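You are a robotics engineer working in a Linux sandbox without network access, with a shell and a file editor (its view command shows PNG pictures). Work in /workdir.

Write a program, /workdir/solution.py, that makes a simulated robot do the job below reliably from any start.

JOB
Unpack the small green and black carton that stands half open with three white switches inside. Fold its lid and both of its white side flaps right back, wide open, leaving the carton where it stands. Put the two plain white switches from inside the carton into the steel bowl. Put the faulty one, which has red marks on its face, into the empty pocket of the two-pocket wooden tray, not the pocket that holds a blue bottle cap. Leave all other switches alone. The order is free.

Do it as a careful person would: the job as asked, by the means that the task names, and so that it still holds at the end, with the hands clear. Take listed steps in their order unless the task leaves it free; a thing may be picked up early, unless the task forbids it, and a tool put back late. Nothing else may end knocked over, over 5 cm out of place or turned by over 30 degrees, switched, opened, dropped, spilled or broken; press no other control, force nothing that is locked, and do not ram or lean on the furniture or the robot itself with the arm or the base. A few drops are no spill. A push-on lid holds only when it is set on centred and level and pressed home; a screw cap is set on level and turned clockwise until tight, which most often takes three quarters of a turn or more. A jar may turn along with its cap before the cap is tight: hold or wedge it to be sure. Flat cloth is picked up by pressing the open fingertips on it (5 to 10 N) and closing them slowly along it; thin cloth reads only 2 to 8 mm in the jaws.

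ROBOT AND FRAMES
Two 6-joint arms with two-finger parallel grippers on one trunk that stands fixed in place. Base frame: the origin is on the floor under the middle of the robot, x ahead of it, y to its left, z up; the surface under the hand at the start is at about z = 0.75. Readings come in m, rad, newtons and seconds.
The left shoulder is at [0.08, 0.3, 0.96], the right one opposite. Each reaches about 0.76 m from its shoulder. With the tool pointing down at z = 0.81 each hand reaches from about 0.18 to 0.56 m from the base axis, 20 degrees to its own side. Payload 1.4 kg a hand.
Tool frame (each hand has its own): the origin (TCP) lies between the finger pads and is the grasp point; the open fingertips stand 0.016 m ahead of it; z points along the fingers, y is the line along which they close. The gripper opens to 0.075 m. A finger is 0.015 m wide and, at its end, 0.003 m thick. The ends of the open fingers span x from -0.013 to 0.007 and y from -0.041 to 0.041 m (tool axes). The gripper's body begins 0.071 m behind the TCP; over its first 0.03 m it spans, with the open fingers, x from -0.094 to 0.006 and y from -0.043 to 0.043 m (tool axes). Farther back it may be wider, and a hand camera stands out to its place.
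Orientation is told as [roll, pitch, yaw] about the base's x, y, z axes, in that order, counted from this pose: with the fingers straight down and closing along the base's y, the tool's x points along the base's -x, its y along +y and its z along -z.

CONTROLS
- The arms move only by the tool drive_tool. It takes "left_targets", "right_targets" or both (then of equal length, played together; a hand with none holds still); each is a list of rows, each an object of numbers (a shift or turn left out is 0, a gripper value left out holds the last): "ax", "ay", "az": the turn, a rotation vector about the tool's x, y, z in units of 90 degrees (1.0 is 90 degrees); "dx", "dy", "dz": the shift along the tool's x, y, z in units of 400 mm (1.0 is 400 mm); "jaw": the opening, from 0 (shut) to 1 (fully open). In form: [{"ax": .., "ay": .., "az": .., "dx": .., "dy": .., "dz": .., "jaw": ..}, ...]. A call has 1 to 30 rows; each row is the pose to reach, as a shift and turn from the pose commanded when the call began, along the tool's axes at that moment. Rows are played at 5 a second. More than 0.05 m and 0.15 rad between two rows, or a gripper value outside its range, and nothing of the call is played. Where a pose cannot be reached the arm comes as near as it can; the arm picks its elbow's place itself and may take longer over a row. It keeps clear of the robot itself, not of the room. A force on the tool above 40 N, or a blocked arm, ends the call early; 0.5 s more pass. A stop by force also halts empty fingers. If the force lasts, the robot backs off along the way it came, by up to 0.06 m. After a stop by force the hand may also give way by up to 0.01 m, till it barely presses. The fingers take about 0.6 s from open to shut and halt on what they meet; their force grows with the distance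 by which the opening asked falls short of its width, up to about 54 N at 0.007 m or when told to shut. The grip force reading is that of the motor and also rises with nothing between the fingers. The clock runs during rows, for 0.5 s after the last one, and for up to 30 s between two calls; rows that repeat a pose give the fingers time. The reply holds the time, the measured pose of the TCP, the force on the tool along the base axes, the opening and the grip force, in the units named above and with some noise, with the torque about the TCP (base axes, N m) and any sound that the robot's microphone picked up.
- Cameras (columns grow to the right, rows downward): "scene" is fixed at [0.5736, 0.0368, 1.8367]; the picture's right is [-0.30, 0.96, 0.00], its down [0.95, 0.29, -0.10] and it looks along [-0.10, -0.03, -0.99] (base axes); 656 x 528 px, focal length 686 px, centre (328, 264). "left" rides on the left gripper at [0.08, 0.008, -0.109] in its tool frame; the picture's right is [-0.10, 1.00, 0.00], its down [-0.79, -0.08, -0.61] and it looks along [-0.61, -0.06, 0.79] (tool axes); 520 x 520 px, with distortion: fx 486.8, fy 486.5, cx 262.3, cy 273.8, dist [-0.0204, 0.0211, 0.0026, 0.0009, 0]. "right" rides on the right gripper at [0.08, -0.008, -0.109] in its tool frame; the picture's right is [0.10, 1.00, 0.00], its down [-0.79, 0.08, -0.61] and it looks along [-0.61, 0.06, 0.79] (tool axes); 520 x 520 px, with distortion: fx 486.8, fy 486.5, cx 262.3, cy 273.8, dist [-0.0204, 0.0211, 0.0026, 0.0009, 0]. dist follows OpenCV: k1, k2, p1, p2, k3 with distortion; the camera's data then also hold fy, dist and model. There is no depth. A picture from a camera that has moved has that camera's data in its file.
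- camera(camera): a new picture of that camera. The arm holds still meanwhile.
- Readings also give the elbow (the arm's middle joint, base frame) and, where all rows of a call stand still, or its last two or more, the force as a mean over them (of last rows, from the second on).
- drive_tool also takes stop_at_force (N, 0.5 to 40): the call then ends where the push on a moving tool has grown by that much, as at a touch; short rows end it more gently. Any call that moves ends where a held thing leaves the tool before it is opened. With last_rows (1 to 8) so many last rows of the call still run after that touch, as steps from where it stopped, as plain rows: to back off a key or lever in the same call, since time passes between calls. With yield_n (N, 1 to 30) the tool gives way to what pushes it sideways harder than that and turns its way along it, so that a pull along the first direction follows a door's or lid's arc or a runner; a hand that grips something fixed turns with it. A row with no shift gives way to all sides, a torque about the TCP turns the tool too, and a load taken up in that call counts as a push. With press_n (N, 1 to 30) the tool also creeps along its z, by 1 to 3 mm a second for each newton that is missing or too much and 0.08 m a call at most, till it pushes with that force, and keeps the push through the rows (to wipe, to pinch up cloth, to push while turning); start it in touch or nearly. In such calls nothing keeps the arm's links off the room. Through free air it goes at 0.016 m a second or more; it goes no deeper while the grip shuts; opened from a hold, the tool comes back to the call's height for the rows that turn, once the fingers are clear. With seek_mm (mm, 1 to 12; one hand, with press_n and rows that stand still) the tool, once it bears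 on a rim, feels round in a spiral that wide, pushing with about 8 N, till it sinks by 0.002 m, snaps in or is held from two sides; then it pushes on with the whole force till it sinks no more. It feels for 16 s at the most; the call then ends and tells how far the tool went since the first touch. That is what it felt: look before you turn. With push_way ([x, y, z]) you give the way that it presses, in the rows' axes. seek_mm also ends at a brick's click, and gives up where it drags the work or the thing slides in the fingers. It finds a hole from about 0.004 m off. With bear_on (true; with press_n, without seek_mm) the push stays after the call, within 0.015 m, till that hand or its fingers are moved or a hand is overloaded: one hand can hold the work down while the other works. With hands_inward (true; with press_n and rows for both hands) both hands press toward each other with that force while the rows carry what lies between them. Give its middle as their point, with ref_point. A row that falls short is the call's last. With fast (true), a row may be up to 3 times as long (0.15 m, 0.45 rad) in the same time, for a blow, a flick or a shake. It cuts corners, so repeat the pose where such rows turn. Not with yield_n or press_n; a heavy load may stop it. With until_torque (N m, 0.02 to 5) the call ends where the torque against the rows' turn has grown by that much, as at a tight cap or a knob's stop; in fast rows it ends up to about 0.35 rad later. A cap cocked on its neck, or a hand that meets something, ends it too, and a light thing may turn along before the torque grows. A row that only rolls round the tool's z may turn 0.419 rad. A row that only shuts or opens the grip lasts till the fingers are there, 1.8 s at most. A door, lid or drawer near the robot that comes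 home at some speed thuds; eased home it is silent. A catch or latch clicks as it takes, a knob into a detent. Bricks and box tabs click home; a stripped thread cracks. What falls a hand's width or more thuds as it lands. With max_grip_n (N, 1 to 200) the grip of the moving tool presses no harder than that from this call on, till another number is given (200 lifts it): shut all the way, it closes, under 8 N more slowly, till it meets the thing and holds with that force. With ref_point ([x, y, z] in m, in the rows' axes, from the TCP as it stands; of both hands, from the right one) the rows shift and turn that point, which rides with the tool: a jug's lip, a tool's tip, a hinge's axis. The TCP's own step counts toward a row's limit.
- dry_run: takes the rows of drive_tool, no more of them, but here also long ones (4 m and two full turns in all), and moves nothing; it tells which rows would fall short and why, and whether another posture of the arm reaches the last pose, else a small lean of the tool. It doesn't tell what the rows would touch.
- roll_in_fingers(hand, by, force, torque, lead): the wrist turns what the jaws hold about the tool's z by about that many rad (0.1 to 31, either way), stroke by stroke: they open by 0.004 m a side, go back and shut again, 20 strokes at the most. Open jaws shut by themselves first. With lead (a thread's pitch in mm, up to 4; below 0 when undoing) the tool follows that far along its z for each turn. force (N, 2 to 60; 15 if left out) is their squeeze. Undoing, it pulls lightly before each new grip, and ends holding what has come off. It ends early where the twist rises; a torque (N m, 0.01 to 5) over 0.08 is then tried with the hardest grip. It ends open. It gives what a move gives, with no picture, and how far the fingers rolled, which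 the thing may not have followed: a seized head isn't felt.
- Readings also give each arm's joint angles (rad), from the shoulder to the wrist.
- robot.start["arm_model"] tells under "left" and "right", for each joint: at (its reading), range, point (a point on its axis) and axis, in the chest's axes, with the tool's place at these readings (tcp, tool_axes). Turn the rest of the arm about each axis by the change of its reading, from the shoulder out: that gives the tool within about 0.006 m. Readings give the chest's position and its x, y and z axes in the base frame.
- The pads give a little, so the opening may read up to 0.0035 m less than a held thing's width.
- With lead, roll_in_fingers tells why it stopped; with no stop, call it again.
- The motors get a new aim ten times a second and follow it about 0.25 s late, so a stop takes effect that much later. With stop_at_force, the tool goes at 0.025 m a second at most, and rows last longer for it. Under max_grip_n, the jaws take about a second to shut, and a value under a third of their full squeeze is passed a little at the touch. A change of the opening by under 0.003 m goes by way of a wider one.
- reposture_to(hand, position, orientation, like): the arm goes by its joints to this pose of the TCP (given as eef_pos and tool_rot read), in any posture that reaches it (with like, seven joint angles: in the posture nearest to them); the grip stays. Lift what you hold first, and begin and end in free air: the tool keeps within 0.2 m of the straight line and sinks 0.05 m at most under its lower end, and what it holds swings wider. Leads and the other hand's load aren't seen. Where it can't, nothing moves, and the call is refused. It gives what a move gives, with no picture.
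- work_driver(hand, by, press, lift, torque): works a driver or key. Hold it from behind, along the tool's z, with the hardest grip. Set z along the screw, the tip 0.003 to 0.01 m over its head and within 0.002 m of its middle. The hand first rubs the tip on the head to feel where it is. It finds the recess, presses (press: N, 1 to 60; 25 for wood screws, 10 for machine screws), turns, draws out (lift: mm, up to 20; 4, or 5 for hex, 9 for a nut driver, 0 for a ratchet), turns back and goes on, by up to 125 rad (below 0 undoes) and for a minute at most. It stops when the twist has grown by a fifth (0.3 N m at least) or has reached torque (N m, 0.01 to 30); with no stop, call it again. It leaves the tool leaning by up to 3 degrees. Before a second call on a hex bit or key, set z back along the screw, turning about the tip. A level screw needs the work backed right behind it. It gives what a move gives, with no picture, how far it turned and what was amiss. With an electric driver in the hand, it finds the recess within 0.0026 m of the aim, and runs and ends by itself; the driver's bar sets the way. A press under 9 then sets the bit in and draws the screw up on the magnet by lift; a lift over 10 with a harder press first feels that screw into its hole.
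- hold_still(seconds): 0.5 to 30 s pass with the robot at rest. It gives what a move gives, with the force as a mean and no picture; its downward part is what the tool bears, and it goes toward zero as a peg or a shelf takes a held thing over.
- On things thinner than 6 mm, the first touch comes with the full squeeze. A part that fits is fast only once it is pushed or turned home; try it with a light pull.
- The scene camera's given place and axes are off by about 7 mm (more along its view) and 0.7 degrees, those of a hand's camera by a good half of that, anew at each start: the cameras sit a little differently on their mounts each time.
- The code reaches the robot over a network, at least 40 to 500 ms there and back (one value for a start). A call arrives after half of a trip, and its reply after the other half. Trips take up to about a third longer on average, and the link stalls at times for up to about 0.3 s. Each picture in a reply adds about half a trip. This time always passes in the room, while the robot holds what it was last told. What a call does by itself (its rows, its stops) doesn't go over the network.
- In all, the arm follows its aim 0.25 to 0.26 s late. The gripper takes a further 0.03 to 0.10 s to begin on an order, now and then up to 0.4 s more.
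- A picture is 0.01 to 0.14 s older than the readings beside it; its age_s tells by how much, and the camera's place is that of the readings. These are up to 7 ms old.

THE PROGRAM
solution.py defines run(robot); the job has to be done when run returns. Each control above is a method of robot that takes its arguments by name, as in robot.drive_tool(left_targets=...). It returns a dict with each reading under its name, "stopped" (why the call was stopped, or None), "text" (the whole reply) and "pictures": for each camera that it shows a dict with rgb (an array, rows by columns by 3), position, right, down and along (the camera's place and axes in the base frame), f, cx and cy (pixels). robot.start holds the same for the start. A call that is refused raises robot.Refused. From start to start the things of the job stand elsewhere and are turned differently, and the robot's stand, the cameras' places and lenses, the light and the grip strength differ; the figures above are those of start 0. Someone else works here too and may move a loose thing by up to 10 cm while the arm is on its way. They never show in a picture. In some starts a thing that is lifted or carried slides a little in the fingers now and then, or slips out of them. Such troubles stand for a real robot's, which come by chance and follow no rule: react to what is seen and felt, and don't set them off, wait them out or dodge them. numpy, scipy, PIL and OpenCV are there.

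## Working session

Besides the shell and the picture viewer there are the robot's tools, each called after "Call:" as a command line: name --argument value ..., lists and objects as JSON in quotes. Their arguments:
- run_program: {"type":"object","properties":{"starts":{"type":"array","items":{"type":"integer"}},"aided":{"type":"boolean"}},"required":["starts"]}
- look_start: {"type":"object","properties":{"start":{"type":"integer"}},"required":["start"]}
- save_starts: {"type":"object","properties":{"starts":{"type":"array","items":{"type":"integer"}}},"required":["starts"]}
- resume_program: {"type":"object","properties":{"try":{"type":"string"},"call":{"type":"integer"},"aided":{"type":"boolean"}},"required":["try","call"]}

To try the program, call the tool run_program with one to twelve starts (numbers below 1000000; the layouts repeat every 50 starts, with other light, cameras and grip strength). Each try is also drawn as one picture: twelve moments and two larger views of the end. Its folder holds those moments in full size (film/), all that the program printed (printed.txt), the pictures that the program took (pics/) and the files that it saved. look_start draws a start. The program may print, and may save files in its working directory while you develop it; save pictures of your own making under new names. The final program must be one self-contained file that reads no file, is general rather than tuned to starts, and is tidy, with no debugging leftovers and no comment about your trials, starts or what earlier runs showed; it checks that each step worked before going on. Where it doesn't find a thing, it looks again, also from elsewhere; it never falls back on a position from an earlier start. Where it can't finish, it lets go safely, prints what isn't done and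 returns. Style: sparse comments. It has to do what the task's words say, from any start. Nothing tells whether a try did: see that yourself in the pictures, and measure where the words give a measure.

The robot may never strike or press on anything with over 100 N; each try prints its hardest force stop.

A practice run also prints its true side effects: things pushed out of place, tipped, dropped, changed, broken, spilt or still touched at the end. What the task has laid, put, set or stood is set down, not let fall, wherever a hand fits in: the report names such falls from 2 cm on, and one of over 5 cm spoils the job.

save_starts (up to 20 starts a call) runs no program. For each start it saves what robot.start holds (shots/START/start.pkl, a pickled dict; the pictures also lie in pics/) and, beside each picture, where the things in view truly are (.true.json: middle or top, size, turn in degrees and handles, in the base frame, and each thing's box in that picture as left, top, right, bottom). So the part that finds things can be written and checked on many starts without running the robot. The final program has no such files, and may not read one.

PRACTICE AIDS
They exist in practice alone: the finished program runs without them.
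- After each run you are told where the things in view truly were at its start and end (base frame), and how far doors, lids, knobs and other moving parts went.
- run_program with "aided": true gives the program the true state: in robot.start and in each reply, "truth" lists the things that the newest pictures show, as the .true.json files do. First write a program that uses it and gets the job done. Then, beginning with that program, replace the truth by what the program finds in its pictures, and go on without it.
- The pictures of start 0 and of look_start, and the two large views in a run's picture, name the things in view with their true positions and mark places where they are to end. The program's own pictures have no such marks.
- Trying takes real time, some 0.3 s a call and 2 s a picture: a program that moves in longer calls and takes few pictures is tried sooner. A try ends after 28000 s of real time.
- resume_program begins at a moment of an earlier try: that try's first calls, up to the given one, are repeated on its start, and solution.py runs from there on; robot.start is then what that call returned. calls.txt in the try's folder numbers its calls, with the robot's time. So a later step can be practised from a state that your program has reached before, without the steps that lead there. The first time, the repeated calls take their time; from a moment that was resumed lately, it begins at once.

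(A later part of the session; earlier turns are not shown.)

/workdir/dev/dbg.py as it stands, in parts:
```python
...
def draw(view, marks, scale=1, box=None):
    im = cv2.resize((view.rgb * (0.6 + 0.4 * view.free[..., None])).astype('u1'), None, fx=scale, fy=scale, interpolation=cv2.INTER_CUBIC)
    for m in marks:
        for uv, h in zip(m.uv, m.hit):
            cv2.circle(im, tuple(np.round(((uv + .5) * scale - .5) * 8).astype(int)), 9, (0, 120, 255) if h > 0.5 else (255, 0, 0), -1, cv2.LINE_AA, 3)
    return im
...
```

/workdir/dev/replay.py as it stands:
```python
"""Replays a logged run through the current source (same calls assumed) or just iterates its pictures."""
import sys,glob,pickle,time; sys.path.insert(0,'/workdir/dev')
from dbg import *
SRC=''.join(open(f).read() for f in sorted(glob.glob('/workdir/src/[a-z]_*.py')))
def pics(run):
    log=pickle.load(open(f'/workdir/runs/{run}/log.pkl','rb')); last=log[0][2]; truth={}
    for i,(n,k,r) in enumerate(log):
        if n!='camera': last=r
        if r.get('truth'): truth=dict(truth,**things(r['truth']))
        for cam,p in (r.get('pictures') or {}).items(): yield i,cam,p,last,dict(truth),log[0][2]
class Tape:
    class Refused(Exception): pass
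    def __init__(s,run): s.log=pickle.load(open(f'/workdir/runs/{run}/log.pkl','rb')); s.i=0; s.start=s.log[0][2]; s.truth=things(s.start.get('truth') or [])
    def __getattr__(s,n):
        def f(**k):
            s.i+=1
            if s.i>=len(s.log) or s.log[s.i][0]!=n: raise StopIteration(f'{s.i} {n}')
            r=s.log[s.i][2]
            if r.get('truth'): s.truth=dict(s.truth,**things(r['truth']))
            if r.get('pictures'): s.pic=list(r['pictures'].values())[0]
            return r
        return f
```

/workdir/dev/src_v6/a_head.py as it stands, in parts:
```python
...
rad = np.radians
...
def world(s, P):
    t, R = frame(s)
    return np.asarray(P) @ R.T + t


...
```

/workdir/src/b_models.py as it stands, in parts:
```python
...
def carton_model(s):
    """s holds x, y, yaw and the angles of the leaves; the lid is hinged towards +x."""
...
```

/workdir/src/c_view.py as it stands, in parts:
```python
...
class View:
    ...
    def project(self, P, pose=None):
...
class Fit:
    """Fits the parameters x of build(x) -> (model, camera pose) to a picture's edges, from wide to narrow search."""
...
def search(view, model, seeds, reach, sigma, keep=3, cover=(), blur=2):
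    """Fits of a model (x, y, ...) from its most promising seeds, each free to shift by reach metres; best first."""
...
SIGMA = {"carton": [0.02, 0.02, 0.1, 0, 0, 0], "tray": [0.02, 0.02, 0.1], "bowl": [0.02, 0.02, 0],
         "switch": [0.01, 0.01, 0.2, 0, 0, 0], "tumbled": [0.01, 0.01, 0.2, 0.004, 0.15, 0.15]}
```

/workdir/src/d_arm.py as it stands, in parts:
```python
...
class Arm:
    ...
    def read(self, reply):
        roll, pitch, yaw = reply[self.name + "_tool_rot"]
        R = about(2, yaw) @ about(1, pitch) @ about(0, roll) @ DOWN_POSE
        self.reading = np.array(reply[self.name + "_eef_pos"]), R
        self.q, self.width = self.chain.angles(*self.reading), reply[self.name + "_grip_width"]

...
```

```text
truly, at the start (base frame, m): small pale green carton lid middle [0.683, -0.07, 0.885], turned to 86.1 degrees (shut 0.0, open 170.0); small pale green carton left flap middle [0.634, 0.015, 0.842], turned to 64.9 degrees (shut 0.0, open 175.0); small pale green carton right flap middle [0.634, -0.155, 0.842], turned to 64.9 degrees (shut 0.0, open 175.0); red-crossed returned switch middle [0.627, -0.07, 0.76], turned 180.0 degrees; divided wooden tray near part top [0.631, -0.33, 0.755], turned -180.0 degrees; piano switch middle [0.627, -0.02, 0.76], turned 180.0 degrees; steel bowl middle [0.66, 0.174, 0.773], turned 94.0 degrees; piano switch middle [0.627, -0.12, 0.76], turned 180.0 degrees; blue bottle cap middle [0.539, -0.33, 0.763], turned -180.0 degrees; plastic cup middle [0.507, 0.16, 0.788], turned -180.0 degrees; divided wooden tray middle [0.587, -0.33, 0.777], turned -180.0 degrees; kitchen scale middle [0.567, 0.39, 0.759], turned 180.0 degrees; piano switch rocker middle [0.627, -0.12, 0.771], turned to 0.0 degrees (shut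 0.0, open 10.0); yellow duster middle [0.625, -0.504, 0.757], its own corners [[0.731, -0.428, 0.751], [0.51, -0.41, 0.753], [0.519, -0.586, 0.751], [0.703, -0.604, 0.751]], 67% lying open; small pale green carton middle [0.627, -0.07, 0.782], turned -90.0 degrees; piano switch rocker middle [0.627, -0.07, 0.771], turned to 0.0 degrees (shut 0.0, open 10.0)
truly, at the end (base frame, m): small pale green carton lid middle [0.758, -0.07, 0.83], turned to 169.3 degrees (shut 0.0, open 170.0); small pale green carton left flap middle [0.634, 0.061, 0.816], turned to 173.8 degrees (shut 0.0, open 175.0); small pale green carton right flap middle [0.634, -0.201, 0.816], turned to 175.0 degrees (shut 0.0, open 175.0); red-crossed returned switch middle [0.633, -0.331, 0.763], turned 179.0 degrees; divided wooden tray near part top [0.631, -0.33, 0.755], turned -180.0 degrees; piano switch middle [0.663, 0.194, 0.765], turned 168.0 degrees; steel bowl middle [0.66, 0.174, 0.773], turned 94.0 degrees; piano switch middle [0.659, 0.158, 0.765], turned 153.0 degrees; kitchen scale tare button middle [0.512, 0.476, 0.769], slid to -0.0 (shut 0.0, open 0.002); blue bottle cap middle [0.539, -0.33, 0.763], turned 180.0 degrees; kitchen scale middle [0.567, 0.39, 0.759], turned 180.0 degrees; divided wooden tray middle [0.587, -0.33, 0.777], turned -180.0 degrees; plastic cup middle [0.507, 0.16, 0.788], turned -180.0 degrees; piano switch rocker middle [0.633, -0.331, 0.774], turned to 0.0 degrees (shut 0.0, open 10.0); yellow duster middle [0.625, -0.504, 0.757], its own corners [[0.731, -0.428, 0.751], [0.51, -0.41, 0.753], [0.519, -0.586, 0.751], [0.703, -0.604, 0.751]], 67% lying open
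truly, parts that move: small pale green carton lid turns from 0 (shut) to 170 (open) degrees: 86.1 at the start, 86.1 to 169.3 on the way, 169.3 at the end; small pale green carton left flap turns from 0 (shut) to 175 (open) degrees: 64.9 at the start, 64.9 to 173.8 on the way, 173.8 at the end; small pale green carton right flap turns from 0 (shut) to 175 (open) degrees: 64.9 at the start, 64.9 to 175 on the way, 175 at the end; piano switch rocker turns from 0 (shut) to 10 (open) degrees: 0 at the start, 0 to 0 on the way, 0 at the end; piano switch rocker turns from 0 (shut) to 10 (open) degrees: 0 at the start, 0 to 0 on the way, 0 at the end; kitchen scale tare button slides from 0 (shut) to 2 (open) mm: -0 at the start, -0 to -0 on the way, -0 at the end; piano switch rocker turns from 0 (shut) to 10 (open) degrees: 0 at the start, 0 to 0 on the way, -0 at the end; piano switch rocker turns from 0 (shut) to 10 (open) degrees: 0 at the start, 0 to 0 on the way, 0 at the end
Done.
cpu 69

start 471: the program ran to its end; ended at 302 s after 125 calls; force stops 0; side effects: none; picture: runs/035_start471/film.png
truly, at the start (base frame, m): small pale green carton lid middle [0.566, 0.03, 0.885], turned to 86.1 degrees (shut 0.0, open 170.0); small pale green carton left flap middle [0.517, 0.115, 0.842], turned to 64.9 degrees (shut 0.0, open 175.0); small pale green carton right flap middle [0.517, -0.055, 0.842], turned to 64.9 degrees (shut 0.0, open 175.0); red-crossed returned switch middle [0.51, 0.03, 0.76], turned 180.0 degrees; divided wooden tray near part top [0.514, -0.23, 0.755], turned -180.0 degrees; piano switch middle [0.51, 0.08, 0.76], turned 180.0 degrees; steel bowl middle [0.517, 0.229, 0.773], turned -165.0 degrees; piano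 switch middle [0.51, -0.02, 0.76], turned 180.0 degrees; plastic cup middle [0.39, 0.26, 0.788], turned -180.0 degrees; blue bottle cap middle [0.422, -0.23, 0.763], turned -180.0 degrees; divided wooden tray middle [0.47, -0.23, 0.777], turned -180.0 degrees; kitchen scale middle [0.45, 0.49, 0.759], turned -180.0 degrees; yellow duster middle [0.575, -0.454, 0.757], its own corners [[0.681, -0.378, 0.751], [0.46, -0.36, 0.753], [0.469, -0.536, 0.751], [0.653, -0.554, 0.751]], 67% lying open; piano switch rocker middle [0.51, 0.08, 0.771], turned to 0.0 degrees (shut 0.0, open 10.0); kitchen scale tare button middle [0.395, 0.576, 0.769], slid to -0.0 (shut 0.0, open 0.002); piano switch rocker middle [0.51, 0.03, 0.771], turned to 0.0 degrees (shut 0.0, open 10.0)
truly, at the end (base frame, m): small pale green carton lid middle [0.641, 0.03, 0.829], turned to 170.0 degrees (shut 0.0, open 170.0); small pale green carton left flap middle [0.516, 0.16, 0.817], turned to 172.4 degrees (shut 0.0, open 175.0); small pale green carton right flap middle [0.517, -0.102, 0.817], turned to 173.3 degrees (shut 0.0, open 175.0); red-crossed returned switch middle [0.515, -0.231, 0.763], turned -177.0 degrees; divided wooden tray near part top [0.514, -0.23, 0.755], turned -180.0 degrees; piano switch middle [0.501, 0.227, 0.767], turned 141.0 degrees; steel bowl middle [0.516, 0.229, 0.773], turned -165.0 degrees; piano switch middle [0.536, 0.235, 0.765], turned 110.0 degrees; plastic cup middle [0.39, 0.26, 0.788], turned -180.0 degrees; kitchen scale middle [0.45, 0.49, 0.759], turned -180.0 degrees; kitchen scale tare button middle [0.395, 0.576, 0.769], slid to -0.0 (shut 0.0, open 0.002); blue bottle cap middle [0.422, -0.23, 0.763], turned -180.0 degrees; divided wooden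 tray middle [0.47, -0.23, 0.777], turned -180.0 degrees; piano switch rocker middle [0.5, 0.227, 0.778], turned to 0.0 degrees (shut 0.0, open 10.0); piano switch rocker middle [0.515, -0.231, 0.774], turned to 0.0 degrees (shut 0.0, open 10.0); piano switch rocker middle [0.536, 0.235, 0.776], turned to 0.0 degrees (shut 0.0, open 10.0)
truly, parts that move: small pale green carton lid turns from 0 (shut) to 170 (open) degrees: 86.1 at the start, 86.1 to 170 on the way, 170 at the end; small pale green carton left flap turns from 0 (shut) to 175 (open) degrees: 64.9 at the start, 64.9 to 172.4 on the way, 172.4 at the end; small pale green carton right flap turns from 0 (shut) to 175 (open) degrees: 64.9 at the start, 64.9 to 173.3 on the way, 173.3 at the end; piano switch rocker turns from 0 (shut) to 10 (open) degrees: 0 at the start, 0 to 0 on the way, 0 at the end; kitchen scale tare button slides from 0 (shut) to 2 (open) mm: -0 at the start, -0 to -0 on the way, -0 at the end; piano switch rocker turns from 0 (shut) to 10 (open) degrees: 0 at the start, 0 to 0 on the way, 0 at the end; piano switch rocker turns from 0 (shut) to 10 (open) degrees: 0 at the start, 0 to 0 on the way, 0 at the end; piano switch rocker turns from 0 (shut) to 10 (open) degrees: 0 at the start, 0 to 0 on the way, 0 at the end
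Done.
cpu 60

start 489: the program ran to its end; ended at 319 s after 124 calls; force stops 0; side effects: none; picture: runs/035_start489/film.png
truly, at the start (base frame, m): small pale green carton lid middle [0.64, 0.03, 0.885], turned to 86.1 degrees (shut 0.0, open 170.0); small pale green carton left flap middle [0.591, 0.115, 0.842], turned to 64.9 degrees (shut 0.0, open 175.0); small pale green carton right flap middle [0.591, -0.055, 0.842], turned to 64.9 degrees (shut 0.0, open 175.0); red-crossed returned switch middle [0.584, 0.03, 0.76], turned 180.0 degrees; divided wooden tray near part top [0.588, -0.23, 0.755], turned -180.0 degrees; piano switch middle [0.584, 0.08, 0.76], turned 180.0 degrees; steel bowl middle [0.603, 0.225, 0.773], turned 174.0 degrees; piano switch middle [0.584, -0.02, 0.76], turned 180.0 degrees; plastic cup middle [0.464, 0.26, 0.788], turned -180.0 degrees; blue bottle cap middle [0.496, -0.23, 0.763], turned -180.0 degrees; divided wooden tray middle [0.544, -0.23, 0.777], turned -180.0 degrees; yellow duster middle [0.575, -0.404, 0.757], its own corners [[0.681, -0.328, 0.751], [0.46, -0.31, 0.753], [0.469, -0.486, 0.751], [0.653, -0.504, 0.751]], 67% lying open; kitchen scale middle [0.524, 0.49, 0.759], turned 180.0 degrees; piano switch rocker middle [0.584, 0.08, 0.771], turned to 0.0 degrees (shut 0.0, open 10.0); yellow insulating tape middle [0.722, -0.275, 0.777], turned -180.0 degrees; red insulating tape middle [0.715, -0.266, 0.759], turned -180.0 degrees
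truly, at the end (base frame, m): small pale green carton lid middle [0.715, 0.03, 0.829], turned to 170.0 degrees (shut 0.0, open 170.0); small pale green carton left flap middle [0.591, 0.161, 0.816], turned to 174.5 degrees (shut 0.0, open 175.0); small pale green carton right flap middle [0.591, -0.101, 0.817], turned to 172.7 degrees (shut 0.0, open 175.0); red-crossed returned switch middle [0.592, -0.231, 0.763], turned -175.0 degrees; divided wooden tray near part top [0.588, -0.23, 0.755], turned 180.0 degrees; piano switch middle [0.617, 0.234, 0.765], turned 108.0 degrees; steel bowl middle [0.601, 0.226, 0.773], turned 174.0 degrees; piano switch middle [0.585, 0.221, 0.765], turned 115.0 degrees; plastic cup middle [0.464, 0.26, 0.788], turned -180.0 degrees; kitchen scale tare button middle [0.469, 0.576, 0.769], slid to -0.0 (shut 0.0, open 0.002); kitchen scale middle [0.524, 0.49, 0.759], turned 180.0 degrees; blue bottle cap middle [0.496, -0.23, 0.763], turned 180.0 degrees; yellow duster middle [0.575, -0.404, 0.757], its own corners [[0.681, -0.328, 0.751], [0.46, -0.31, 0.753], [0.469, -0.486, 0.751], [0.653, -0.504, 0.751]], 67% lying open; divided wooden tray middle [0.544, -0.23, 0.777], turned 180.0 degrees; piano switch rocker middle [0.585, 0.221, 0.776], turned to 0.0 degrees (shut 0.0, open 10.0); piano switch rocker middle [0.592, -0.231, 0.774], turned to 0.0 degrees (shut 0.0, open 10.0)
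truly, parts that move: small pale green carton lid turns from 0 (shut) to 170 (open) degrees: 86.1 at the start, 86.1 to 170 on the way, 170 at the end; small pale green carton left flap turns from 0 (shut) to 175 (open) degrees: 64.9 at the start, 64.9 to 174.5 on the way, 174.5 at the end; small pale green carton right flap turns from 0 (shut) to 175 (open) degrees: 64.9 at the start, 64.9 to 172.7 on the way, 172.7 at the end; piano switch rocker turns from 0 (shut) to 10 (open) degrees: 0 at the start, 0 to 0 on the way, 0 at the end; kitchen scale tare button slides from 0 (shut) to 2 (open) mm: -0 at the start, -0 to -0 on the way, -0 at the end; piano switch rocker turns from 0 (shut) to 10 (open) degrees: 0 at the start, 0 to 0 on the way, 0 at the end; piano switch rocker turns from 0 (shut) to 10 (open) degrees: 0 at the start, 0 to 0 on the way, 0 at the end; piano switch rocker turns from 0 (shut) to 10 (open) degrees: 0 at the start, 0 to 0 on the way, 0 at the end
Done.
cpu 56

start 463: the program ran to its end; ended at 306 s after 123 calls; force stops 0; side effects: none; picture: runs/035_start463/film.png
truly, at the start (base frame, m): small pale green carton lid middle [0.597, -0.02, 0.885], turned to 86.1 degrees (shut 0.0, open 170.0); small pale green carton left flap middle [0.548, 0.065, 0.842], turned to 64.9 degrees (shut 0.0, open 175.0); small pale green carton right flap middle [0.548, -0.105, 0.842], turned to 64.9 degrees (shut 0.0, open 175.0); red-crossed returned switch middle [0.541, -0.02, 0.76], turned 180.0 degrees; divided wooden tray near part top [0.545, -0.28, 0.755], turned -180.0 degrees; piano switch middle [0.541, 0.03, 0.76], turned 180.0 degrees; steel bowl middle [0.553, 0.185, 0.773], turned -148.0 degrees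; piano switch middle [0.541, -0.07, 0.76], turned 180.0 degrees; blue bottle cap middle [0.453, -0.28, 0.763], turned -180.0 degrees; plastic cup middle [0.421, 0.21, 0.788], turned -180.0 degrees; divided wooden tray middle [0.501, -0.28, 0.777], turned -180.0 degrees; kitchen scale middle [0.481, 0.44, 0.759], turned 180.0 degrees; yellow duster middle [0.575, -0.454, 0.757], its own corners [[0.681, -0.378, 0.751], [0.46, -0.36, 0.753], [0.469, -0.536, 0.751], [0.653, -0.554, 0.751]], 67% lying open; piano switch rocker middle [0.541, -0.07, 0.771], turned to 0.0 degrees (shut 0.0, open 10.0); piano switch rocker middle [0.541, 0.03, 0.771], turned to 0.0 degrees (shut 0.0, open 10.0); piano switch rocker middle [0.541, -0.02, 0.771], turned to 0.0 degrees (shut 0.0, open 10.0)
truly, at the end (base frame, m): small pale green carton lid middle [0.672, -0.02, 0.829], turned to 170.0 degrees (shut 0.0, open 170.0); small pale green carton left flap middle [0.548, 0.111, 0.817], turned to 173.4 degrees (shut 0.0, open 175.0); small pale green carton right flap middle [0.548, -0.151, 0.816], turned to 175.0 degrees (shut 0.0, open 175.0); red-crossed returned switch middle [0.547, -0.281, 0.763], turned -179.0 degrees; divided wooden tray near part top [0.545, -0.28, 0.755], turned -180.0 degrees; piano switch middle [0.539, 0.175, 0.765], turned 139.0 degrees; steel bowl middle [0.555, 0.186, 0.773], turned -149.0 degrees; piano switch middle [0.567, 0.202, 0.765], turned 147.0 degrees; blue bottle cap middle [0.453, -0.28, 0.763], turned -180.0 degrees; kitchen scale middle [0.481, 0.44, 0.759], turned 180.0 degrees; plastic cup middle [0.421, 0.21, 0.788], turned -180.0 degrees; divided wooden tray middle [0.501, -0.28, 0.777], turned -180.0 degrees; piano switch rocker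 middle [0.547, -0.281, 0.774], turned to 0.0 degrees (shut 0.0, open 10.0); yellow duster middle [0.575, -0.454, 0.757], its own corners [[0.681, -0.378, 0.751], [0.46, -0.36, 0.753], [0.469, -0.536, 0.751], [0.653, -0.554, 0.751]], 67% lying open; piano switch rocker middle [0.539, 0.175, 0.776], turned to 0.0 degrees (shut 0.0, open 10.0); piano switch rocker middle [0.567, 0.202, 0.776], turned to 0.0 degrees (shut 0.0, open 10.0)
truly, parts that move: small pale green carton lid turns from 0 (shut) to 170 (open) degrees: 86.1 at the start, 86.1 to 170 on the way, 170 at the end; small pale green carton left flap turns from 0 (shut) to 175 (open) degrees: 64.9 at the start, 64.9 to 173.4 on the way, 173.4 at the end; small pale green carton right flap turns from 0 (shut) to 175 (open) degrees: 64.9 at the start, 64.9 to 175 on the way, 175 at the end; piano switch rocker turns from 0 (shut) to 10 (open) degrees: 0 at the start, 0 to 0 on the way, 0 at the end; piano switch rocker turns from 0 (shut) to 10 (open) degrees: 0 at the start, 0 to 0 on the way, 0 at the end; piano switch rocker turns from 0 (shut) to 10 (open) degrees: 0 at the start, 0 to 0 on the way, 0 at the end; piano switch rocker turns from 0 (shut) to 10 (open) degrees: 0 at the start, 0 to 0 on the way, 0 at the end; piano switch rocker turns from 0 (shut) to 10 (open) degrees: 0 at the start, 0 to 0 on the way, 0 at the end
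Done.
cpu 58

start 452: the program ran to its end; ended at 319 s after 126 calls; force stops 0; side effects: none; picture: runs/035_start452/film.png
truly, at the start (base frame, m): small pale green carton lid middle [0.607, -0.02, 0.885], turned to 86.1 degrees (shut 0.0, open 170.0); small pale green carton left flap middle [0.558, 0.065, 0.842], turned to 64.9 degrees (shut 0.0, open 175.0); small pale green carton right flap middle [0.558, -0.105, 0.842], turned to 64.9 degrees (shut 0.0, open 175.0); red-crossed returned switch middle [0.551, -0.02, 0.76], turned 180.0 degrees; divided wooden tray near part top [0.555, -0.28, 0.755], turned -180.0 degrees; piano switch middle [0.551, 0.03, 0.76], turned 180.0 degrees; steel bowl middle [0.585, 0.181, 0.773], turned -23.0 degrees; piano switch middle [0.551, -0.07, 0.76], turned 180.0 degrees; blue bottle cap middle [0.463, -0.28, 0.763], turned -180.0 degrees; plastic cup middle [0.431, 0.21, 0.788], turned -180.0 degrees; divided wooden tray middle [0.511, -0.28, 0.777], turned -180.0 degrees; kitchen scale middle [0.491, 0.44, 0.759], turned 180.0 degrees; kitchen scale tare button middle [0.436, 0.526, 0.769], slid to -0.0 (shut 0.0, open 0.002); piano switch rocker middle [0.551, -0.07, 0.771], turned to 0.0 degrees (shut 0.0, open 10.0); piano switch rocker middle [0.551, 0.03, 0.771], turned to 0.0 degrees (shut 0.0, open 10.0); yellow duster middle [0.675, -0.454, 0.757], its own corners [[0.781, -0.378, 0.751], [0.56, -0.36, 0.753], [0.569, -0.536, 0.751], [0.753, -0.554, 0.751]], 67% lying open
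truly, at the end (base frame, m): small pale green carton lid middle [0.682, -0.02, 0.829], turned to 169.9 degrees (shut 0.0, open 170.0); small pale green carton left flap middle [0.558, 0.111, 0.817], turned to 172.5 degrees (shut 0.0, open 175.0); small pale green carton right flap middle [0.558, -0.151, 0.816], turned to 175.0 degrees (shut 0.0, open 175.0); red-crossed returned switch middle [0.557, -0.28, 0.763], turned -178.0 degrees; divided wooden tray near part top [0.555, -0.28, 0.755], turned -180.0 degrees; piano switch middle [0.597, 0.194, 0.765], turned 118.0 degrees; steel bowl middle [0.584, 0.181, 0.773], turned -24.0 degrees; piano switch middle [0.571, 0.173, 0.767], turned 137.0 degrees; kitchen scale tare button middle [0.436, 0.526, 0.769], slid to -0.0 (shut 0.0, open 0.002); blue bottle cap middle [0.463, -0.28, 0.763], turned -180.0 degrees; kitchen scale middle [0.491, 0.44, 0.759], turned 180.0 degrees; plastic cup middle [0.431, 0.21, 0.788], turned -180.0 degrees; divided wooden tray middle [0.511, -0.28, 0.777], turned -180.0 degrees; piano switch rocker middle [0.557, -0.28, 0.774], turned to 0.0 degrees (shut 0.0, open 10.0); piano switch rocker middle [0.57, 0.173, 0.778], turned to 0.0 degrees (shut 0.0, open 10.0); piano switch rocker middle [0.597, 0.194, 0.776], turned to 0.0 degrees (shut 0.0, open 10.0)
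truly, parts that move: small pale green carton lid turns from 0 (shut) to 170 (open) degrees: 86.1 at the start, 86.1 to 169.9 on the way, 169.9 at the end; small pale green carton left flap turns from 0 (shut) to 175 (open) degrees: 64.9 at the start, 64.9 to 172.5 on the way, 172.5 at the end; small pale green carton right flap turns from 0 (shut) to 175 (open) degrees: 64.9 at the start, 64.9 to 175 on the way, 175 at the end; kitchen scale tare button slides from 0 (shut) to 2 (open) mm: -0 at the start, -0 to -0 on the way, -0 at the end; piano switch rocker turns from 0 (shut) to 10 (open) degrees: 0 at the start, 0 to 0 on the way, 0 at the end; piano switch rocker turns from 0 (shut) to 10 (open) degrees: 0 at the start, 0 to 0 on the way, 0 at the end; piano switch rocker turns from 0 (shut) to 10 (open) degrees: 0 at the start, 0 to 0 on the way, 0 at the end; piano switch rocker turns from 0 (shut) to 10 (open) degrees: -0 at the start, -0 to -0 on the way, -0 at the end
Done.
cpu 58

start 459: the program ran to its end; ended at 352 s after 139 calls; force stops 0; side effects: none; picture: runs/035_start459/film.png
truly, at the start (base frame, m): small pale green carton lid middle [0.621, -0.02, 0.885], turned to 86.1 degrees (shut 0.0, open 170.0); small pale green carton left flap middle [0.572, 0.065, 0.842], turned to 64.9 degrees (shut 0.0, open 175.0); small pale green carton right flap middle [0.572, -0.105, 0.842], turned to 64.9 degrees (shut 0.0, open 175.0); red-crossed returned switch middle [0.565, -0.02, 0.76], turned 180.0 degrees; divided wooden tray near part top [0.569, -0.28, 0.755], turned -180.0 degrees; piano switch middle [0.565, 0.03, 0.76], turned 180.0 degrees; steel bowl middle [0.66, 0.163, 0.773], turned -88.0 degrees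; piano switch middle [0.565, -0.07, 0.76], turned 180.0 degrees; blue bottle cap middle [0.477, -0.28, 0.763], turned -180.0 degrees; plastic cup middle [0.445, 0.21, 0.788], turned -180.0 degrees; divided wooden tray middle [0.525, -0.28, 0.777], turned -180.0 degrees; kitchen scale middle [0.505, 0.44, 0.759], turned 180.0 degrees; yellow duster middle [0.575, -0.454, 0.757], its own corners [[0.681, -0.378, 0.751], [0.46, -0.36, 0.753], [0.469, -0.536, 0.751], [0.653, -0.554, 0.751]], 67% lying open; piano switch rocker middle [0.565, -0.07, 0.771], turned to 0.0 degrees (shut 0.0, open 10.0); piano switch rocker middle [0.565, 0.03, 0.771], turned to 0.0 degrees (shut 0.0, open 10.0); red insulating tape middle [0.715, -0.316, 0.759], turned -180.0 degrees
truly, at the end (base frame, m): small pale green carton lid middle [0.696, -0.019, 0.83], turned to 169.5 degrees (shut 0.0, open 170.0); small pale green carton left flap middle [0.572, 0.112, 0.816], turned to 174.4 degrees (shut 0.0, open 175.0); small pale green carton right flap middle [0.572, -0.151, 0.816], turned to 174.8 degrees (shut 0.0, open 175.0); red-crossed returned switch middle [0.572, -0.281, 0.763], turned -177.0 degrees; divided wooden tray near part top [0.569, -0.28, 0.755], turned -180.0 degrees; piano switch middle [0.666, 0.147, 0.765], turned 176.0 degrees; steel bowl middle [0.66, 0.163, 0.773], turned -88.0 degrees; piano switch middle [0.664, 0.179, 0.765], turned 176.0 degrees; blue bottle cap middle [0.477, -0.28, 0.763], turned -180.0 degrees; plastic cup middle [0.445, 0.21, 0.788], turned -180.0 degrees; kitchen scale middle [0.505, 0.44, 0.759], turned 180.0 degrees; divided wooden tray middle [0.525, -0.28, 0.777], turned -180.0 degrees; yellow duster middle [0.575, -0.454,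 0.757], its own corners [[0.681, -0.378, 0.751], [0.46, -0.36, 0.753], [0.469, -0.536, 0.751], [0.653, -0.554, 0.751]], 67% lying open; piano switch rocker middle [0.572, -0.281, 0.774], turned to 0.0 degrees (shut 0.0, open 10.0)
truly, parts that move: small pale green carton lid turns from 0 (shut) to 170 (open) degrees: 86.1 at the start, 86.1 to 169.5 on the way, 169.5 at the end; small pale green carton left flap turns from 0 (shut) to 175 (open) degrees: 64.9 at the start, 64.9 to 174.4 on the way, 174.4 at the end; small pale green carton right flap turns from 0 (shut) to 175 (open) degrees: 64.9 at the start, 64.9 to 174.8 on the way, 174.8 at the end; piano switch rocker turns from 0 (shut) to 10 (open) degrees: 0 at the start, 0 to 0 on the way, 0 at the end; piano switch rocker turns from 0 (shut) to 10 (open) degrees: 0 at the start, 0 to 0 on the way, 0 at the end; piano switch rocker turns from 0 (shut) to 10 (open) degrees: 0 at the start, 0 to 0 on the way, 0 at the end; piano switch rocker turns from 0 (shut) to 10 (open) degrees: 0 at the start, 0 to 0 on the way, 0 at the end; piano switch rocker turns from 0 (shut) to 10 (open) degrees: 0 at the start, 0 to 0 on the way, 0 at the end
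Looking again: the fingers missed the switch
Done.
cpu 65
```

```bash
cd /workdir; python3 dev/marg.py 035; grep -nE "close|at switch|>>>|switches" runs/035_start459/notes.txt | cut -c1-250
```

```text
035_start448 | ca al 0.80 h75 z3.1 tr 0.61 | tr al 0.63 h135 z1.6 tr 0.79 | bo al 0.81 h55 z1.8 tr 0.78 | grasp gap 8 dz -1..0 | put gap 7 dz -1..-1 fall 7 | retries 0
035_start449 | ca al 0.84 h75 z2.8 tr 0.66 | tr al 0.63 h154 z2.0 tr 0.88 | bo al 0.80 h46 z2.6 tr 0.94 | grasp gap 8 dz -1..1 | put gap 7 dz -2..-1 fall 10 | retries 0
035_start452 | ca al 0.76 h88 z2.1 tr 0.51 | tr al 0.66 h149 z1.9 tr 0.87 | bo al 0.88 h53 z2.4 tr 0.66 | grasp gap 8 dz -2..1 | put gap 7 dz -2..-0 fall 12 | retries 0
035_start453 | ca al 0.75 h51 z2.5 tr 0.58 | tr al 0.73 h161 z1.3 tr 0.80 | bo al 0.77 h52 z2.4 tr 0.56 | grasp gap 8 dz -2..-1 | put gap 7 dz -1..-1 fall 9 | retries 0
035_start456 | ca al 0.80 h121 z3.0 tr 0.60 | tr al 0.63 h133 z2.1 tr 0.86 | bo al 0.72 h23 z2.5 tr 0.87 | grasp gap 7 dz 0..2 | put gap 7 dz -2..-1 fall 15 | retries 0
035_start458 | ca al 0.71 h65 z2.5 tr 0.51 | tr al 0.64 h159 z1.9 tr 0.86 | bo al 0.78 h29 z4.0 tr 0.66 | grasp gap 6 dz -2..2 | put gap 7 dz -4..-2 fall 17 | retries 0
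035_start459 | ca al 0.68 h102 z2.6 tr 0.37 | tr al 0.65 h148 z3.7 tr 0.88 | bo al 0.90 h44 z2.0 tr 0.82 | grasp gap 8 dz -2..1 | put gap 7 dz -2..-1 fall 15 | retries 1
035_start463 | ca al 0.85 h99 z2.5 tr 0.57 | tr al 0.62 h153 z1.8 tr 0.71 | bo al 0.89 h50 z2.0 tr 0.74 | grasp gap 8 dz -2..-1 | put gap 7 dz -2..-0 fall 10 | retries 0
035_start471 | ca al 0.83 h85 z3.2 tr 0.63 | tr al 0.61 h144 z2.9 tr 0.84 | bo al 0.88 h62 z2.4 tr 0.96 | grasp gap 8 dz 0..3 | put gap 7 dz -2..-1 fall 12 | retries 0
035_start473 | ca al 0.79 h82 z2.3 tr 0.53 | tr al 0.67 h172 z1.6 tr 0.82 | bo al 0.73 h31 z3.7 tr 0.59 | grasp gap 6 dz -2..-1 | put gap 7 dz -3..-2 fall 12 | retries 0
035_start479 | ca al 0.67 h38 z3.3 tr 0.63 | tr al 0.69 h167 z1.8 tr 0.81 | bo al 0.75 h37 z2.6 tr 0.72 | grasp gap 6 dz -2..3 | put gap 7 dz -2..-1 fall 11 | retries 0
035_start489 | ca al 0.84 h122 z2.3 tr 0.72 | tr al 0.63 h164 z2.0 tr 0.92 | bo al 0.83 h55 z2.2 tr 0.91 | grasp gap 8 dz -1..2 | put gap 7 dz -1..0 fall 8 | retries 0
39:[36 t114] switches [(0.98, 1.0, [553.8, -15.8, 760.5], [1.4, 0.0]), (0.97, 1.0, [553.8, -64.9, 760.5], [0.1, 0.0]), (0.95, 1.0, [553.8, 33.6, 760.5], [0.8, 0.0]), (0.43, 1.0, [554.2, -96.5, 760.5], [-0.8, 0.0])] []
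42:[38 t124] close 0.9 0.87 moved [-0.8, -1.0, 0.0] -1.2 [0.0, 0.0] red 0.248
44:[40 t129] close 0.75 0.81 moved [0.2, 0.2, 0.0] -0.1 [0.0, 0.0] red 0
46:[42 t132] close 0.64 0.71 moved [0.5, 0.3, 0.0] 0.1 [0.0, 0.0] red 0
48:[44 t134] close 0.6 0.37 moved [-0.3, 0.2, 0.0] -0.2 [0.0, 0.0] red 0
49:[46 t139] at switch right cost 0.0 gap 7.9 tilt 27 elbow 35 miss [0.2, 0.2, 0.6] F [-6.8, -4.6, 0.1] w 0.0439 
56:[60 t166] close 0.88 1.0 moved [2.9, -1.0, 0.3] -0.0 [1.4, 0.7] red 0.298
62:[62 t171] switches [(0.99, 1.0, [553.8, 33.5, 760.5], [-0.4, 0.0]), (0.96, 1.0, [553.8, -65.0, 760.5], [-0.0, 0.0]), (0.39, 1.0, [555.2, -96.3, 760.5], [-0.9, 0.0])] []
65:[64 t179] close 0.84 1.0 moved [-0.5, 0.3, 0.0] 0.4 [0.0, 0.0] red -0.001
67:[66 t185] close 0.56 0.75 moved [-0.2, -0.6, 0.0] 0.2 [0.0, 0.0] red 0
69:[68 t188] close 0.58 0.57 moved [-1.4, -0.6, 0.0] 0.3 [0.0, 0.0] red 0
71:[70 t191] close 0.91 0.17 moved [-1.8, -0.8, 0.0] 0.4 [0.0, 0.0] red 0
72:[72 t195] at switch left cost 0.8 gap 7.7 tilt 31 elbow 44 miss [0.9, -0.9, 0.6] F [-6.6, 5.1, 1.3] w 0.044 
79:[86 t222] close 0.87 0.91 moved [-0.8, 4.9, -1.0] 3.3 [0.4, 0.5] red -0.001
85:[88 t228] switches [(0.99, 1.0, [553.9, -64.9, 760.5], [0.1, 0.0]), (0.44, 1.0, [554.3, -96.5, 760.5], [-1.4, 0.0])] []
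88:[90 t236] close 0.77 0.8 moved [-1.3, -0.3, 0.0] 0.9 [0.0, 0.0] red -0.004
90:[92 t240] close 0.84 0.44 moved [-0.6, -0.4, 0.0] -0.7 [0.0, 0.0] red 0
92:[94 t243] close 0.0 0.0 moved [-22.8, -11.0, 0.0] 0.0 [0.0, 0.0] red 0
94:[96 t246] close 0.0 0.0 moved [-28.1, -10.1, 0.0] 0.0 [0.0, 0.0] red 0
95:[98 t250] at switch left cost 1.5 gap 7.8 tilt 38 elbow 34 miss [-0.4, 0.3, -2.4] F [-2.0, 0.4, 2.0] w 0.0438 
96:[100 t253] >>> Looking again: the fingers missed the switch
102:[103 t263] switches [(0.92, 1.0, [570.5, 17.1, 760.5], [3.2, 0.0])] []
105:[105 t271] close 0.89 1.0 moved [-0.3, 0.5, 0.0] -0.3 [0.0, 0.0] red 0.013
107:[107 t276] close 0.7 0.73 moved [0.3, -0.8, 0.0] -0.4 [0.0, 0.0] red 0
109:[109 t279] close 0.59 0.78 moved [0.3, -0.9, 0.0] -0.4 [0.0, 0.0] red 0
111:[111 t282] close 0.66 0.37 moved [-1.3, -1.2, 0.0] 0.0 [0.0, 0.0] red 0
112:[112 t285] at switch left cost 0.0 gap 8.5 tilt 34 elbow 41 miss [0.4, -0.5, -1.8] F [-6.7, 4.6, 0.3] w 0.0441 
119:[126 t312] close 0.83 1.0 moved [0.1, -3.8, -0.9] 0.2 [0.3, 0.8] red -0.003
141:[139 t352] >>> Done.
142:[139 t352] >>> cpu 65
```

```bash
cd /workdir && for s in 456 458; do echo == $s; grep -nE "track bowl|align \w+ bowl|at place left" runs/035_start$s/notes.txt | cut -c1-200 | tail -17; done; grep -nE "at place|at switch" runs/035_start453/notes.txt | cut -c1-200
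```

```text
== 456
36:[40 t112] track bowl [(0.87, 1.0, [738.3, 233.9], 0.0)]
59:[66 t164] track bowl [(0.99, 1.0, [738.3, 234.0], 0.0)]
73:[80 t194] align left bowl sc 0.96 n 48 |z| 1.5 moved [-0.6, 1.6] ang [0.0] true 
74:[82 t199] align left bowl sc 0.94 n 52 |z| 1.1 moved [0.4, 0.4] ang [0.0] true 
75:[84 t201] align left bowl sc 0.82 n 104 |z| 2.5 moved [-1.2, -1.1] ang [0.0] true 
76:[86 t204] at place left cost 5.3 gap 7.1 tilt 59 elbow 32 miss [-0.1, -1.4, -1.5] F [-7.6, 0.3, 1.2] w 0.0258 ([5.3, -11.7, -8.9], [-8.8, -18.6], 'fall', 12.7)
77:[90 t213] align left bowl sc 0.97 n 59 |z| 1.4 moved [-1.2, -0.5] ang [0.0] true 
81:[92 t218] track bowl [(0.95, 1.0, [737.0, 233.3], 0.0)]
95:[106 t247] align left bowl sc 1.00 n 49 |z| 1.4 moved [-0.1, 1.6] ang [0.0] true 
96:[108 t251] align left bowl sc 0.75 n 61 |z| 1.1 moved [0.4, 0.8] ang [0.0] true 
97:[110 t254] align left bowl sc 0.76 n 102 |z| 1.9 moved [-1.6, -0.4] ang [0.0] true 
98:[112 t257] align left bowl sc 0.73 n 32 |z| 2.1 moved [0.5, 0.2] ang [0.0] true 
99:[112 t257] at place left cost 8.7 gap 6.6 tilt 59 elbow 32 miss [0.2, -0.2, -1.1] F [-10.4, 0.5, 2.4] w 0.0258 ([-7.6, -16.4, 12.0], [-4.9, 22.2], 'fall', 14.3)
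100:[116 t266] align left bowl sc 0.72 n 60 |z| 2.1 moved [-2.3, 1.5] ang [0.0] true 
104:[118 t271] track bowl [(0.98, 1.0, [732.1, 236.9], 0.0)]
111:[122 t281] track bowl [(1.0, 1.0, [732.1, 236.9], 0.0)]
118:[126 t292] track bowl [(0.98, 1.0, [732.1, 236.9], 0.0)]
== 458
55:[63 t184] track bowl [(0.67, 1.0, [778.2, 223.3], 0.0)]
68:[77 t221] align left bowl sc 0.92 n 49 |z| 2.0 moved [-1.4, 1.0] ang [0.0] true 
69:[79 t226] align left bowl sc 0.78 n 55 |z| 1.3 moved [0.8, 0.7] ang [0.0] true 
70:[81 t230] align left bowl sc 0.91 n 124 |z| 4.0 moved [-2.6, -1.8] ang [0.0] true 
71:[83 t234] align left bowl sc 0.81 n 36 |z| 0.6 moved [0.8, 0.0] ang [0.0] true 
72:[83 t234] at place left cost 9.2 gap 7.4 tilt 60 elbow 28 miss [0.1, -2.1, -1.9] F [-9.0, 1.5, 1.2] w 0.0261 ([0.6, -12.9, -7.6], [-9.8, -17.9], 'fall', 14.9)
73:[87 t245] align left bowl sc 0.95 n 58 |z| 1.1 moved [-1.2, 0.4] ang [0.0] true 
77:[89 t252] track bowl [(0.83, 1.0, [777.6, 223.7], 0.0)]
90:[103 t288] align left bowl sc 0.98 n 48 |z| 1.4 moved [-1.2, 0.5] ang [0.0] true 
91:[105 t293] align left bowl sc 0.93 n 43 |z| 1.4 moved [0.5, 0.9] ang [0.0] true 
92:[107 t297] align left bowl sc 0.92 n 121 |z| 3.6 moved [-2.2, -2.1] ang [0.0] true 
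93:[109 t301] align left bowl sc 0.89 n 38 |z| 1.6 moved [-0.3, 1.2] ang [0.0] true 
94:[109 t301] at place left cost 4.8 gap 7.3 tilt 61 elbow 31 miss [-2.1, -1.3, -4.3] F [-7.0, 1.2, 1.3] w 0.026 ([0.1, -9.6, 2.2], [-16.0, 12.7], 'fall', 12.2)
95:[113 t312] align left bowl sc 0.95 n 60 |z| 1.8 moved [-1.7, 0.6] ang [0.0] true 
99:[115 t318] track bowl [(0.66, 1.0, [775.0, 225.1], 0.0)]
105:[119 t331] track bowl [(0.66, 1.0, [775.0, 225.1], 0.0)]
111:[123 t344] track bowl [(0.68, 1.0, [775.0, 225.0], 0.0)]
49:[49 t131] at switch right cost 1.1 gap 8.1 tilt 35 elbow 33 miss [-0.3, -0.4, -1.0] F [2.0, 0.1, 1.5] w 0.0437 
54:[59 t149] at place right cost 0.0 gap 8.0 tilt 33 elbow 54 miss [1.0, -0.8, -0.9] F [-5.8, 0.7, 0.7] w 0.0259 ([2.2, 2.0, -0.1], [-0.3, -0.2], 'fall', 0.7)
72:[75 t185] at switch right cost 1.6 gap 7.7 tilt 39 elbow 34 miss [0.9, -1.0, -0.6] F [-6.7, -4.1, 0.2] w 0.0438 
76:[83 t198] at place right cost 0.0 gap 21.5 tilt 39 elbow 82 miss [-0.6, 0.5, -1.3] F [-3.0, -2.7, 0.3] w 0.0256 ([0.5, 0.0, 0.0], [-0.1, 0.0], 'fall', 0.0)
92:[96 t229] at switch left cost 0.1 gap 8.0 tilt 35 elbow 34 miss [-0.2, -0.4, -1.9] F [-9.5, 10.6, 0.4] w 0.0439 
97:[106 t247] at place left cost 0.7 gap 7.4 tilt 36 elbow 40 miss [1.0, 0.4, -0.7] F [-12.8, 2.8, 1.7] w 0.0257 ([-3.0, -0.8, 6.0], [-0.6, 18.5], 'fall', 3.8)
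115:[121 t280] at switch right cost 0.9 gap 7.7 tilt 33 elbow 35 miss [0.8, 0.5, -0.8] F [-5.9, -2.4, 1.6] w 0.0439 
119:[129 t293] at place right cost 0.0 gap 21.3 tilt 33 elbow 71 miss [-1.0, 0.9, -1.1] F [-3.2, -3.0, 1.0] w 0.0257 ([-0.7, 0.1, -0.1], [-0.0, 0.1], 'fall', 0.0)
135:[142 t323] at switch left cost 0.0 gap 8.4 tilt 34 elbow 34 miss [0.2, -0.8, -1.5] F [-5.6, 6.2, 0.9] w 0.044 
140:[152 t341] at place left cost 2.4 gap 7.1 tilt 34 elbow 34 miss [-0.0, -0.3, -0.9] F [-8.4, 1.6, -0.1] w 0.0256 ([-22.6, -0.3, 3.9], [9.2, -17.7], 'fall', 8.3)
```

```bash
cd /workdir && grep -nE "track carton" runs/035_start459/notes.txt | cut -c1-200; ls runs/035_start459/dbg | head -30; python3 - <<'E'
import glob,re,numpy as np
v=[]
for f in glob.glob('/workdir/runs/03[045]*/notes.txt'):
    k=[float(s) for s in re.findall(r'track carton \[\(([\d.]+)',open(f).read())]; v.append((min(k),k[0],f.split('/')[-2]))
print(sorted(v)[:6])
E
```

```text
1:[5 t10] track carton [(0.74, 0.76, [555.1, -15.9], 0.1)]
12:[15 t50] track carton [(0.7, 0.79, [554.6, -17.4], 0.1)]
23:[25 t82] track carton [(0.63, 0.81, [555.1, -17.7], 0.3)]
34:[36 t114] track carton [(0.42, 0.78, [553.1, -16.4], 0.2), (0.42, 0.78, [553.1, -16.4], 0.2)]
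57:[62 t171] track carton [(0.48, 0.78, [553.2, -16.7], 0.2)]
80:[88 t228] track carton [(0.41, 0.78, [553.2, -16.5], 0.2)]
97:[103 t263] track carton [(0.37, 0.78, [553.6, -15.4], 0.1)]
120:[128 t317] track carton [(0.44, 0.78, [553.6, -16.1], 0.2)]
127:[132 t329] track carton [(0.41, 0.78, [553.4, -15.9], 0.2)]
134:[136 t340] track carton [(0.4, 0.78, [553.5, -15.9], 0.2)]
007_carton.jpg
009_carton.jpg
013_carton.jpg
017_carton.jpg
019_carton.jpg
023_carton.jpg
027_carton.jpg
029_carton.jpg
034_carton.jpg
036_sw.jpg
038_carton.jpg
038_close.jpg
040_carton.jpg
040_close.jpg
042_carton.jpg
042_close.jpg
044_carton.jpg
044_close.jpg
050_tray.jpg
052_tray.jpg
054_tray.jpg
056_tray.jpg
060_close.jpg
060_tray.jpg
062_sw.jpg
064_carton.jpg
064_close.jpg
066_carton.jpg
066_close.jpg
068_carton.jpg
[(0.37, 0.74, '035_start459'), (0.5, 0.66, '034_start438'), (0.51, 0.57, '034_start445'), (0.51, 0.61, '035_start452'), (0.51, 0.71, '035_start458'), (0.53, 0.57, '035_start473')]
```

```bash
cd /workdir && cat > dev/t31.py <<'E'
import sys; sys.path.insert(0,'dev')
from replay import *
exec(SRC)
rn,call=sys.argv[1],int(sys.argv[2])
for i,cam,p,last,truth,start in pics(rn):
    if i==call:
        V=View(p); s=np.r_[.5536,-.0154,0,rad([169.5,174.4,174.8])]
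        f=search(V,carton_model,[s],.008,SIGMA['carton'])[0]; print(f.score,np.median(V.grey))
        g=Fit(V,lambda x:(carton_model(x),V.pose),f.x,[.02,.02,.1,.05,.05,.05],[5,4,3,2.5,2],spacing=4); print(g.score,np.degrees(g.x[2:]))
        im=draw(V,[f.marks],3); c=(V.project(world(s,[.03,0,.05]))*3).astype(int); cv2.imwrite('/tmp/c.png',im[max(c[1]-420,0):c[1]+420,max(c[0]-480,0):c[0]+480,::-1])
E
python3 dev/t31.py 035_start459 103; grep -nE "align \w+ carton" runs/035_start459/notes.txt | cut -c1-160 | sed -n '9,24p'
```

```text
0.3808576 70.0
0.5479037 [1.00700438e-01 1.67396669e+02 1.75710618e+02 1.75910667e+02]
21:[23 t76] align right carton sc 0.98 n 444 |z| 1.4 moved [-0.2, 0.5] ang [0.2, 85.9, 174.0, 174.8] true 
22:[23 t76] align right carton sc 0.98 n 444 |z| 0.1 moved [-0.0, 0.0] ang [0.2, 86.0, 174.0, 174.8] true 
28:[27 t88] align right carton sc 0.98 n 449 |z| 0.4 moved [-0.2, -0.0] ang [0.2, 86.0, 173.9, 174.8] true 
29:[27 t88] align right carton sc 0.98 n 449 |z| 0.1 moved [-0.0, -0.0] ang [0.2, 86.0, 173.9, 174.8] true 
30:[29 t94] align right carton sc 0.81 n 184 |z| 2.6 moved [-0.5, 0.7] ang [0.6, 89.7, 173.9, 174.8] true 
32:[34 t108] align right carton sc 0.94 n 415 |z| 0.7 moved [0.0, -0.5] ang [0.4, 170.1, 174.1, 174.9] true 
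33:[34 t108] align right carton sc 0.94 n 415 |z| 0.2 moved [-0.1, -0.1] ang [0.4, 170.1, 174.3, 174.8] true 
41:[38 t124] align right carton sc 0.93 n 351 |z| 1.2 moved [0.7, -0.7] ang [0.3, 169.9, 174.4, 174.8] true 
43:[40 t129] align right carton sc 0.94 n 174 |z| 0.7 moved [-0.1, 0.1] ang [0.1, 169.5, 174.3, 174.8] true 
45:[42 t132] align right carton sc 0.84 n 156 |z| 0.8 moved [-0.2, 0.3] ang [0.1, 169.4, 174.0, 174.8] true 
47:[44 t134] align right carton sc 0.87 n 117 |z| 0.5 moved [-0.1, 0.3] ang [0.2, 169.3, 173.8, 174.8] true 
64:[64 t179] align left carton sc 0.94 n 274 |z| 0.9 moved [0.4, 0.4] ang [0.2, 169.8, 174.4, 174.8] true 
66:[66 t185] align left carton sc 0.91 n 186 |z| 0.8 moved [-0.2, -0.5] ang [0.3, 169.4, 174.1, 174.8] true 
68:[68 t188] align left carton sc 0.91 n 188 |z| 0.7 moved [-0.2, -0.1] ang [0.4, 169.4, 174.1, 174.8] true 
70:[70 t191] align left carton sc 0.95 n 121 |z| 0.4 moved [-0.1, -0.1] ang [0.4, 169.5, 173.9, 174.8] true 
87:[90 t236] align left carton sc 0.95 n 312 |z| 0.9 moved [0.1, 0.2] ang [0.2, 170.0, 173.9, 175.0] true 
```

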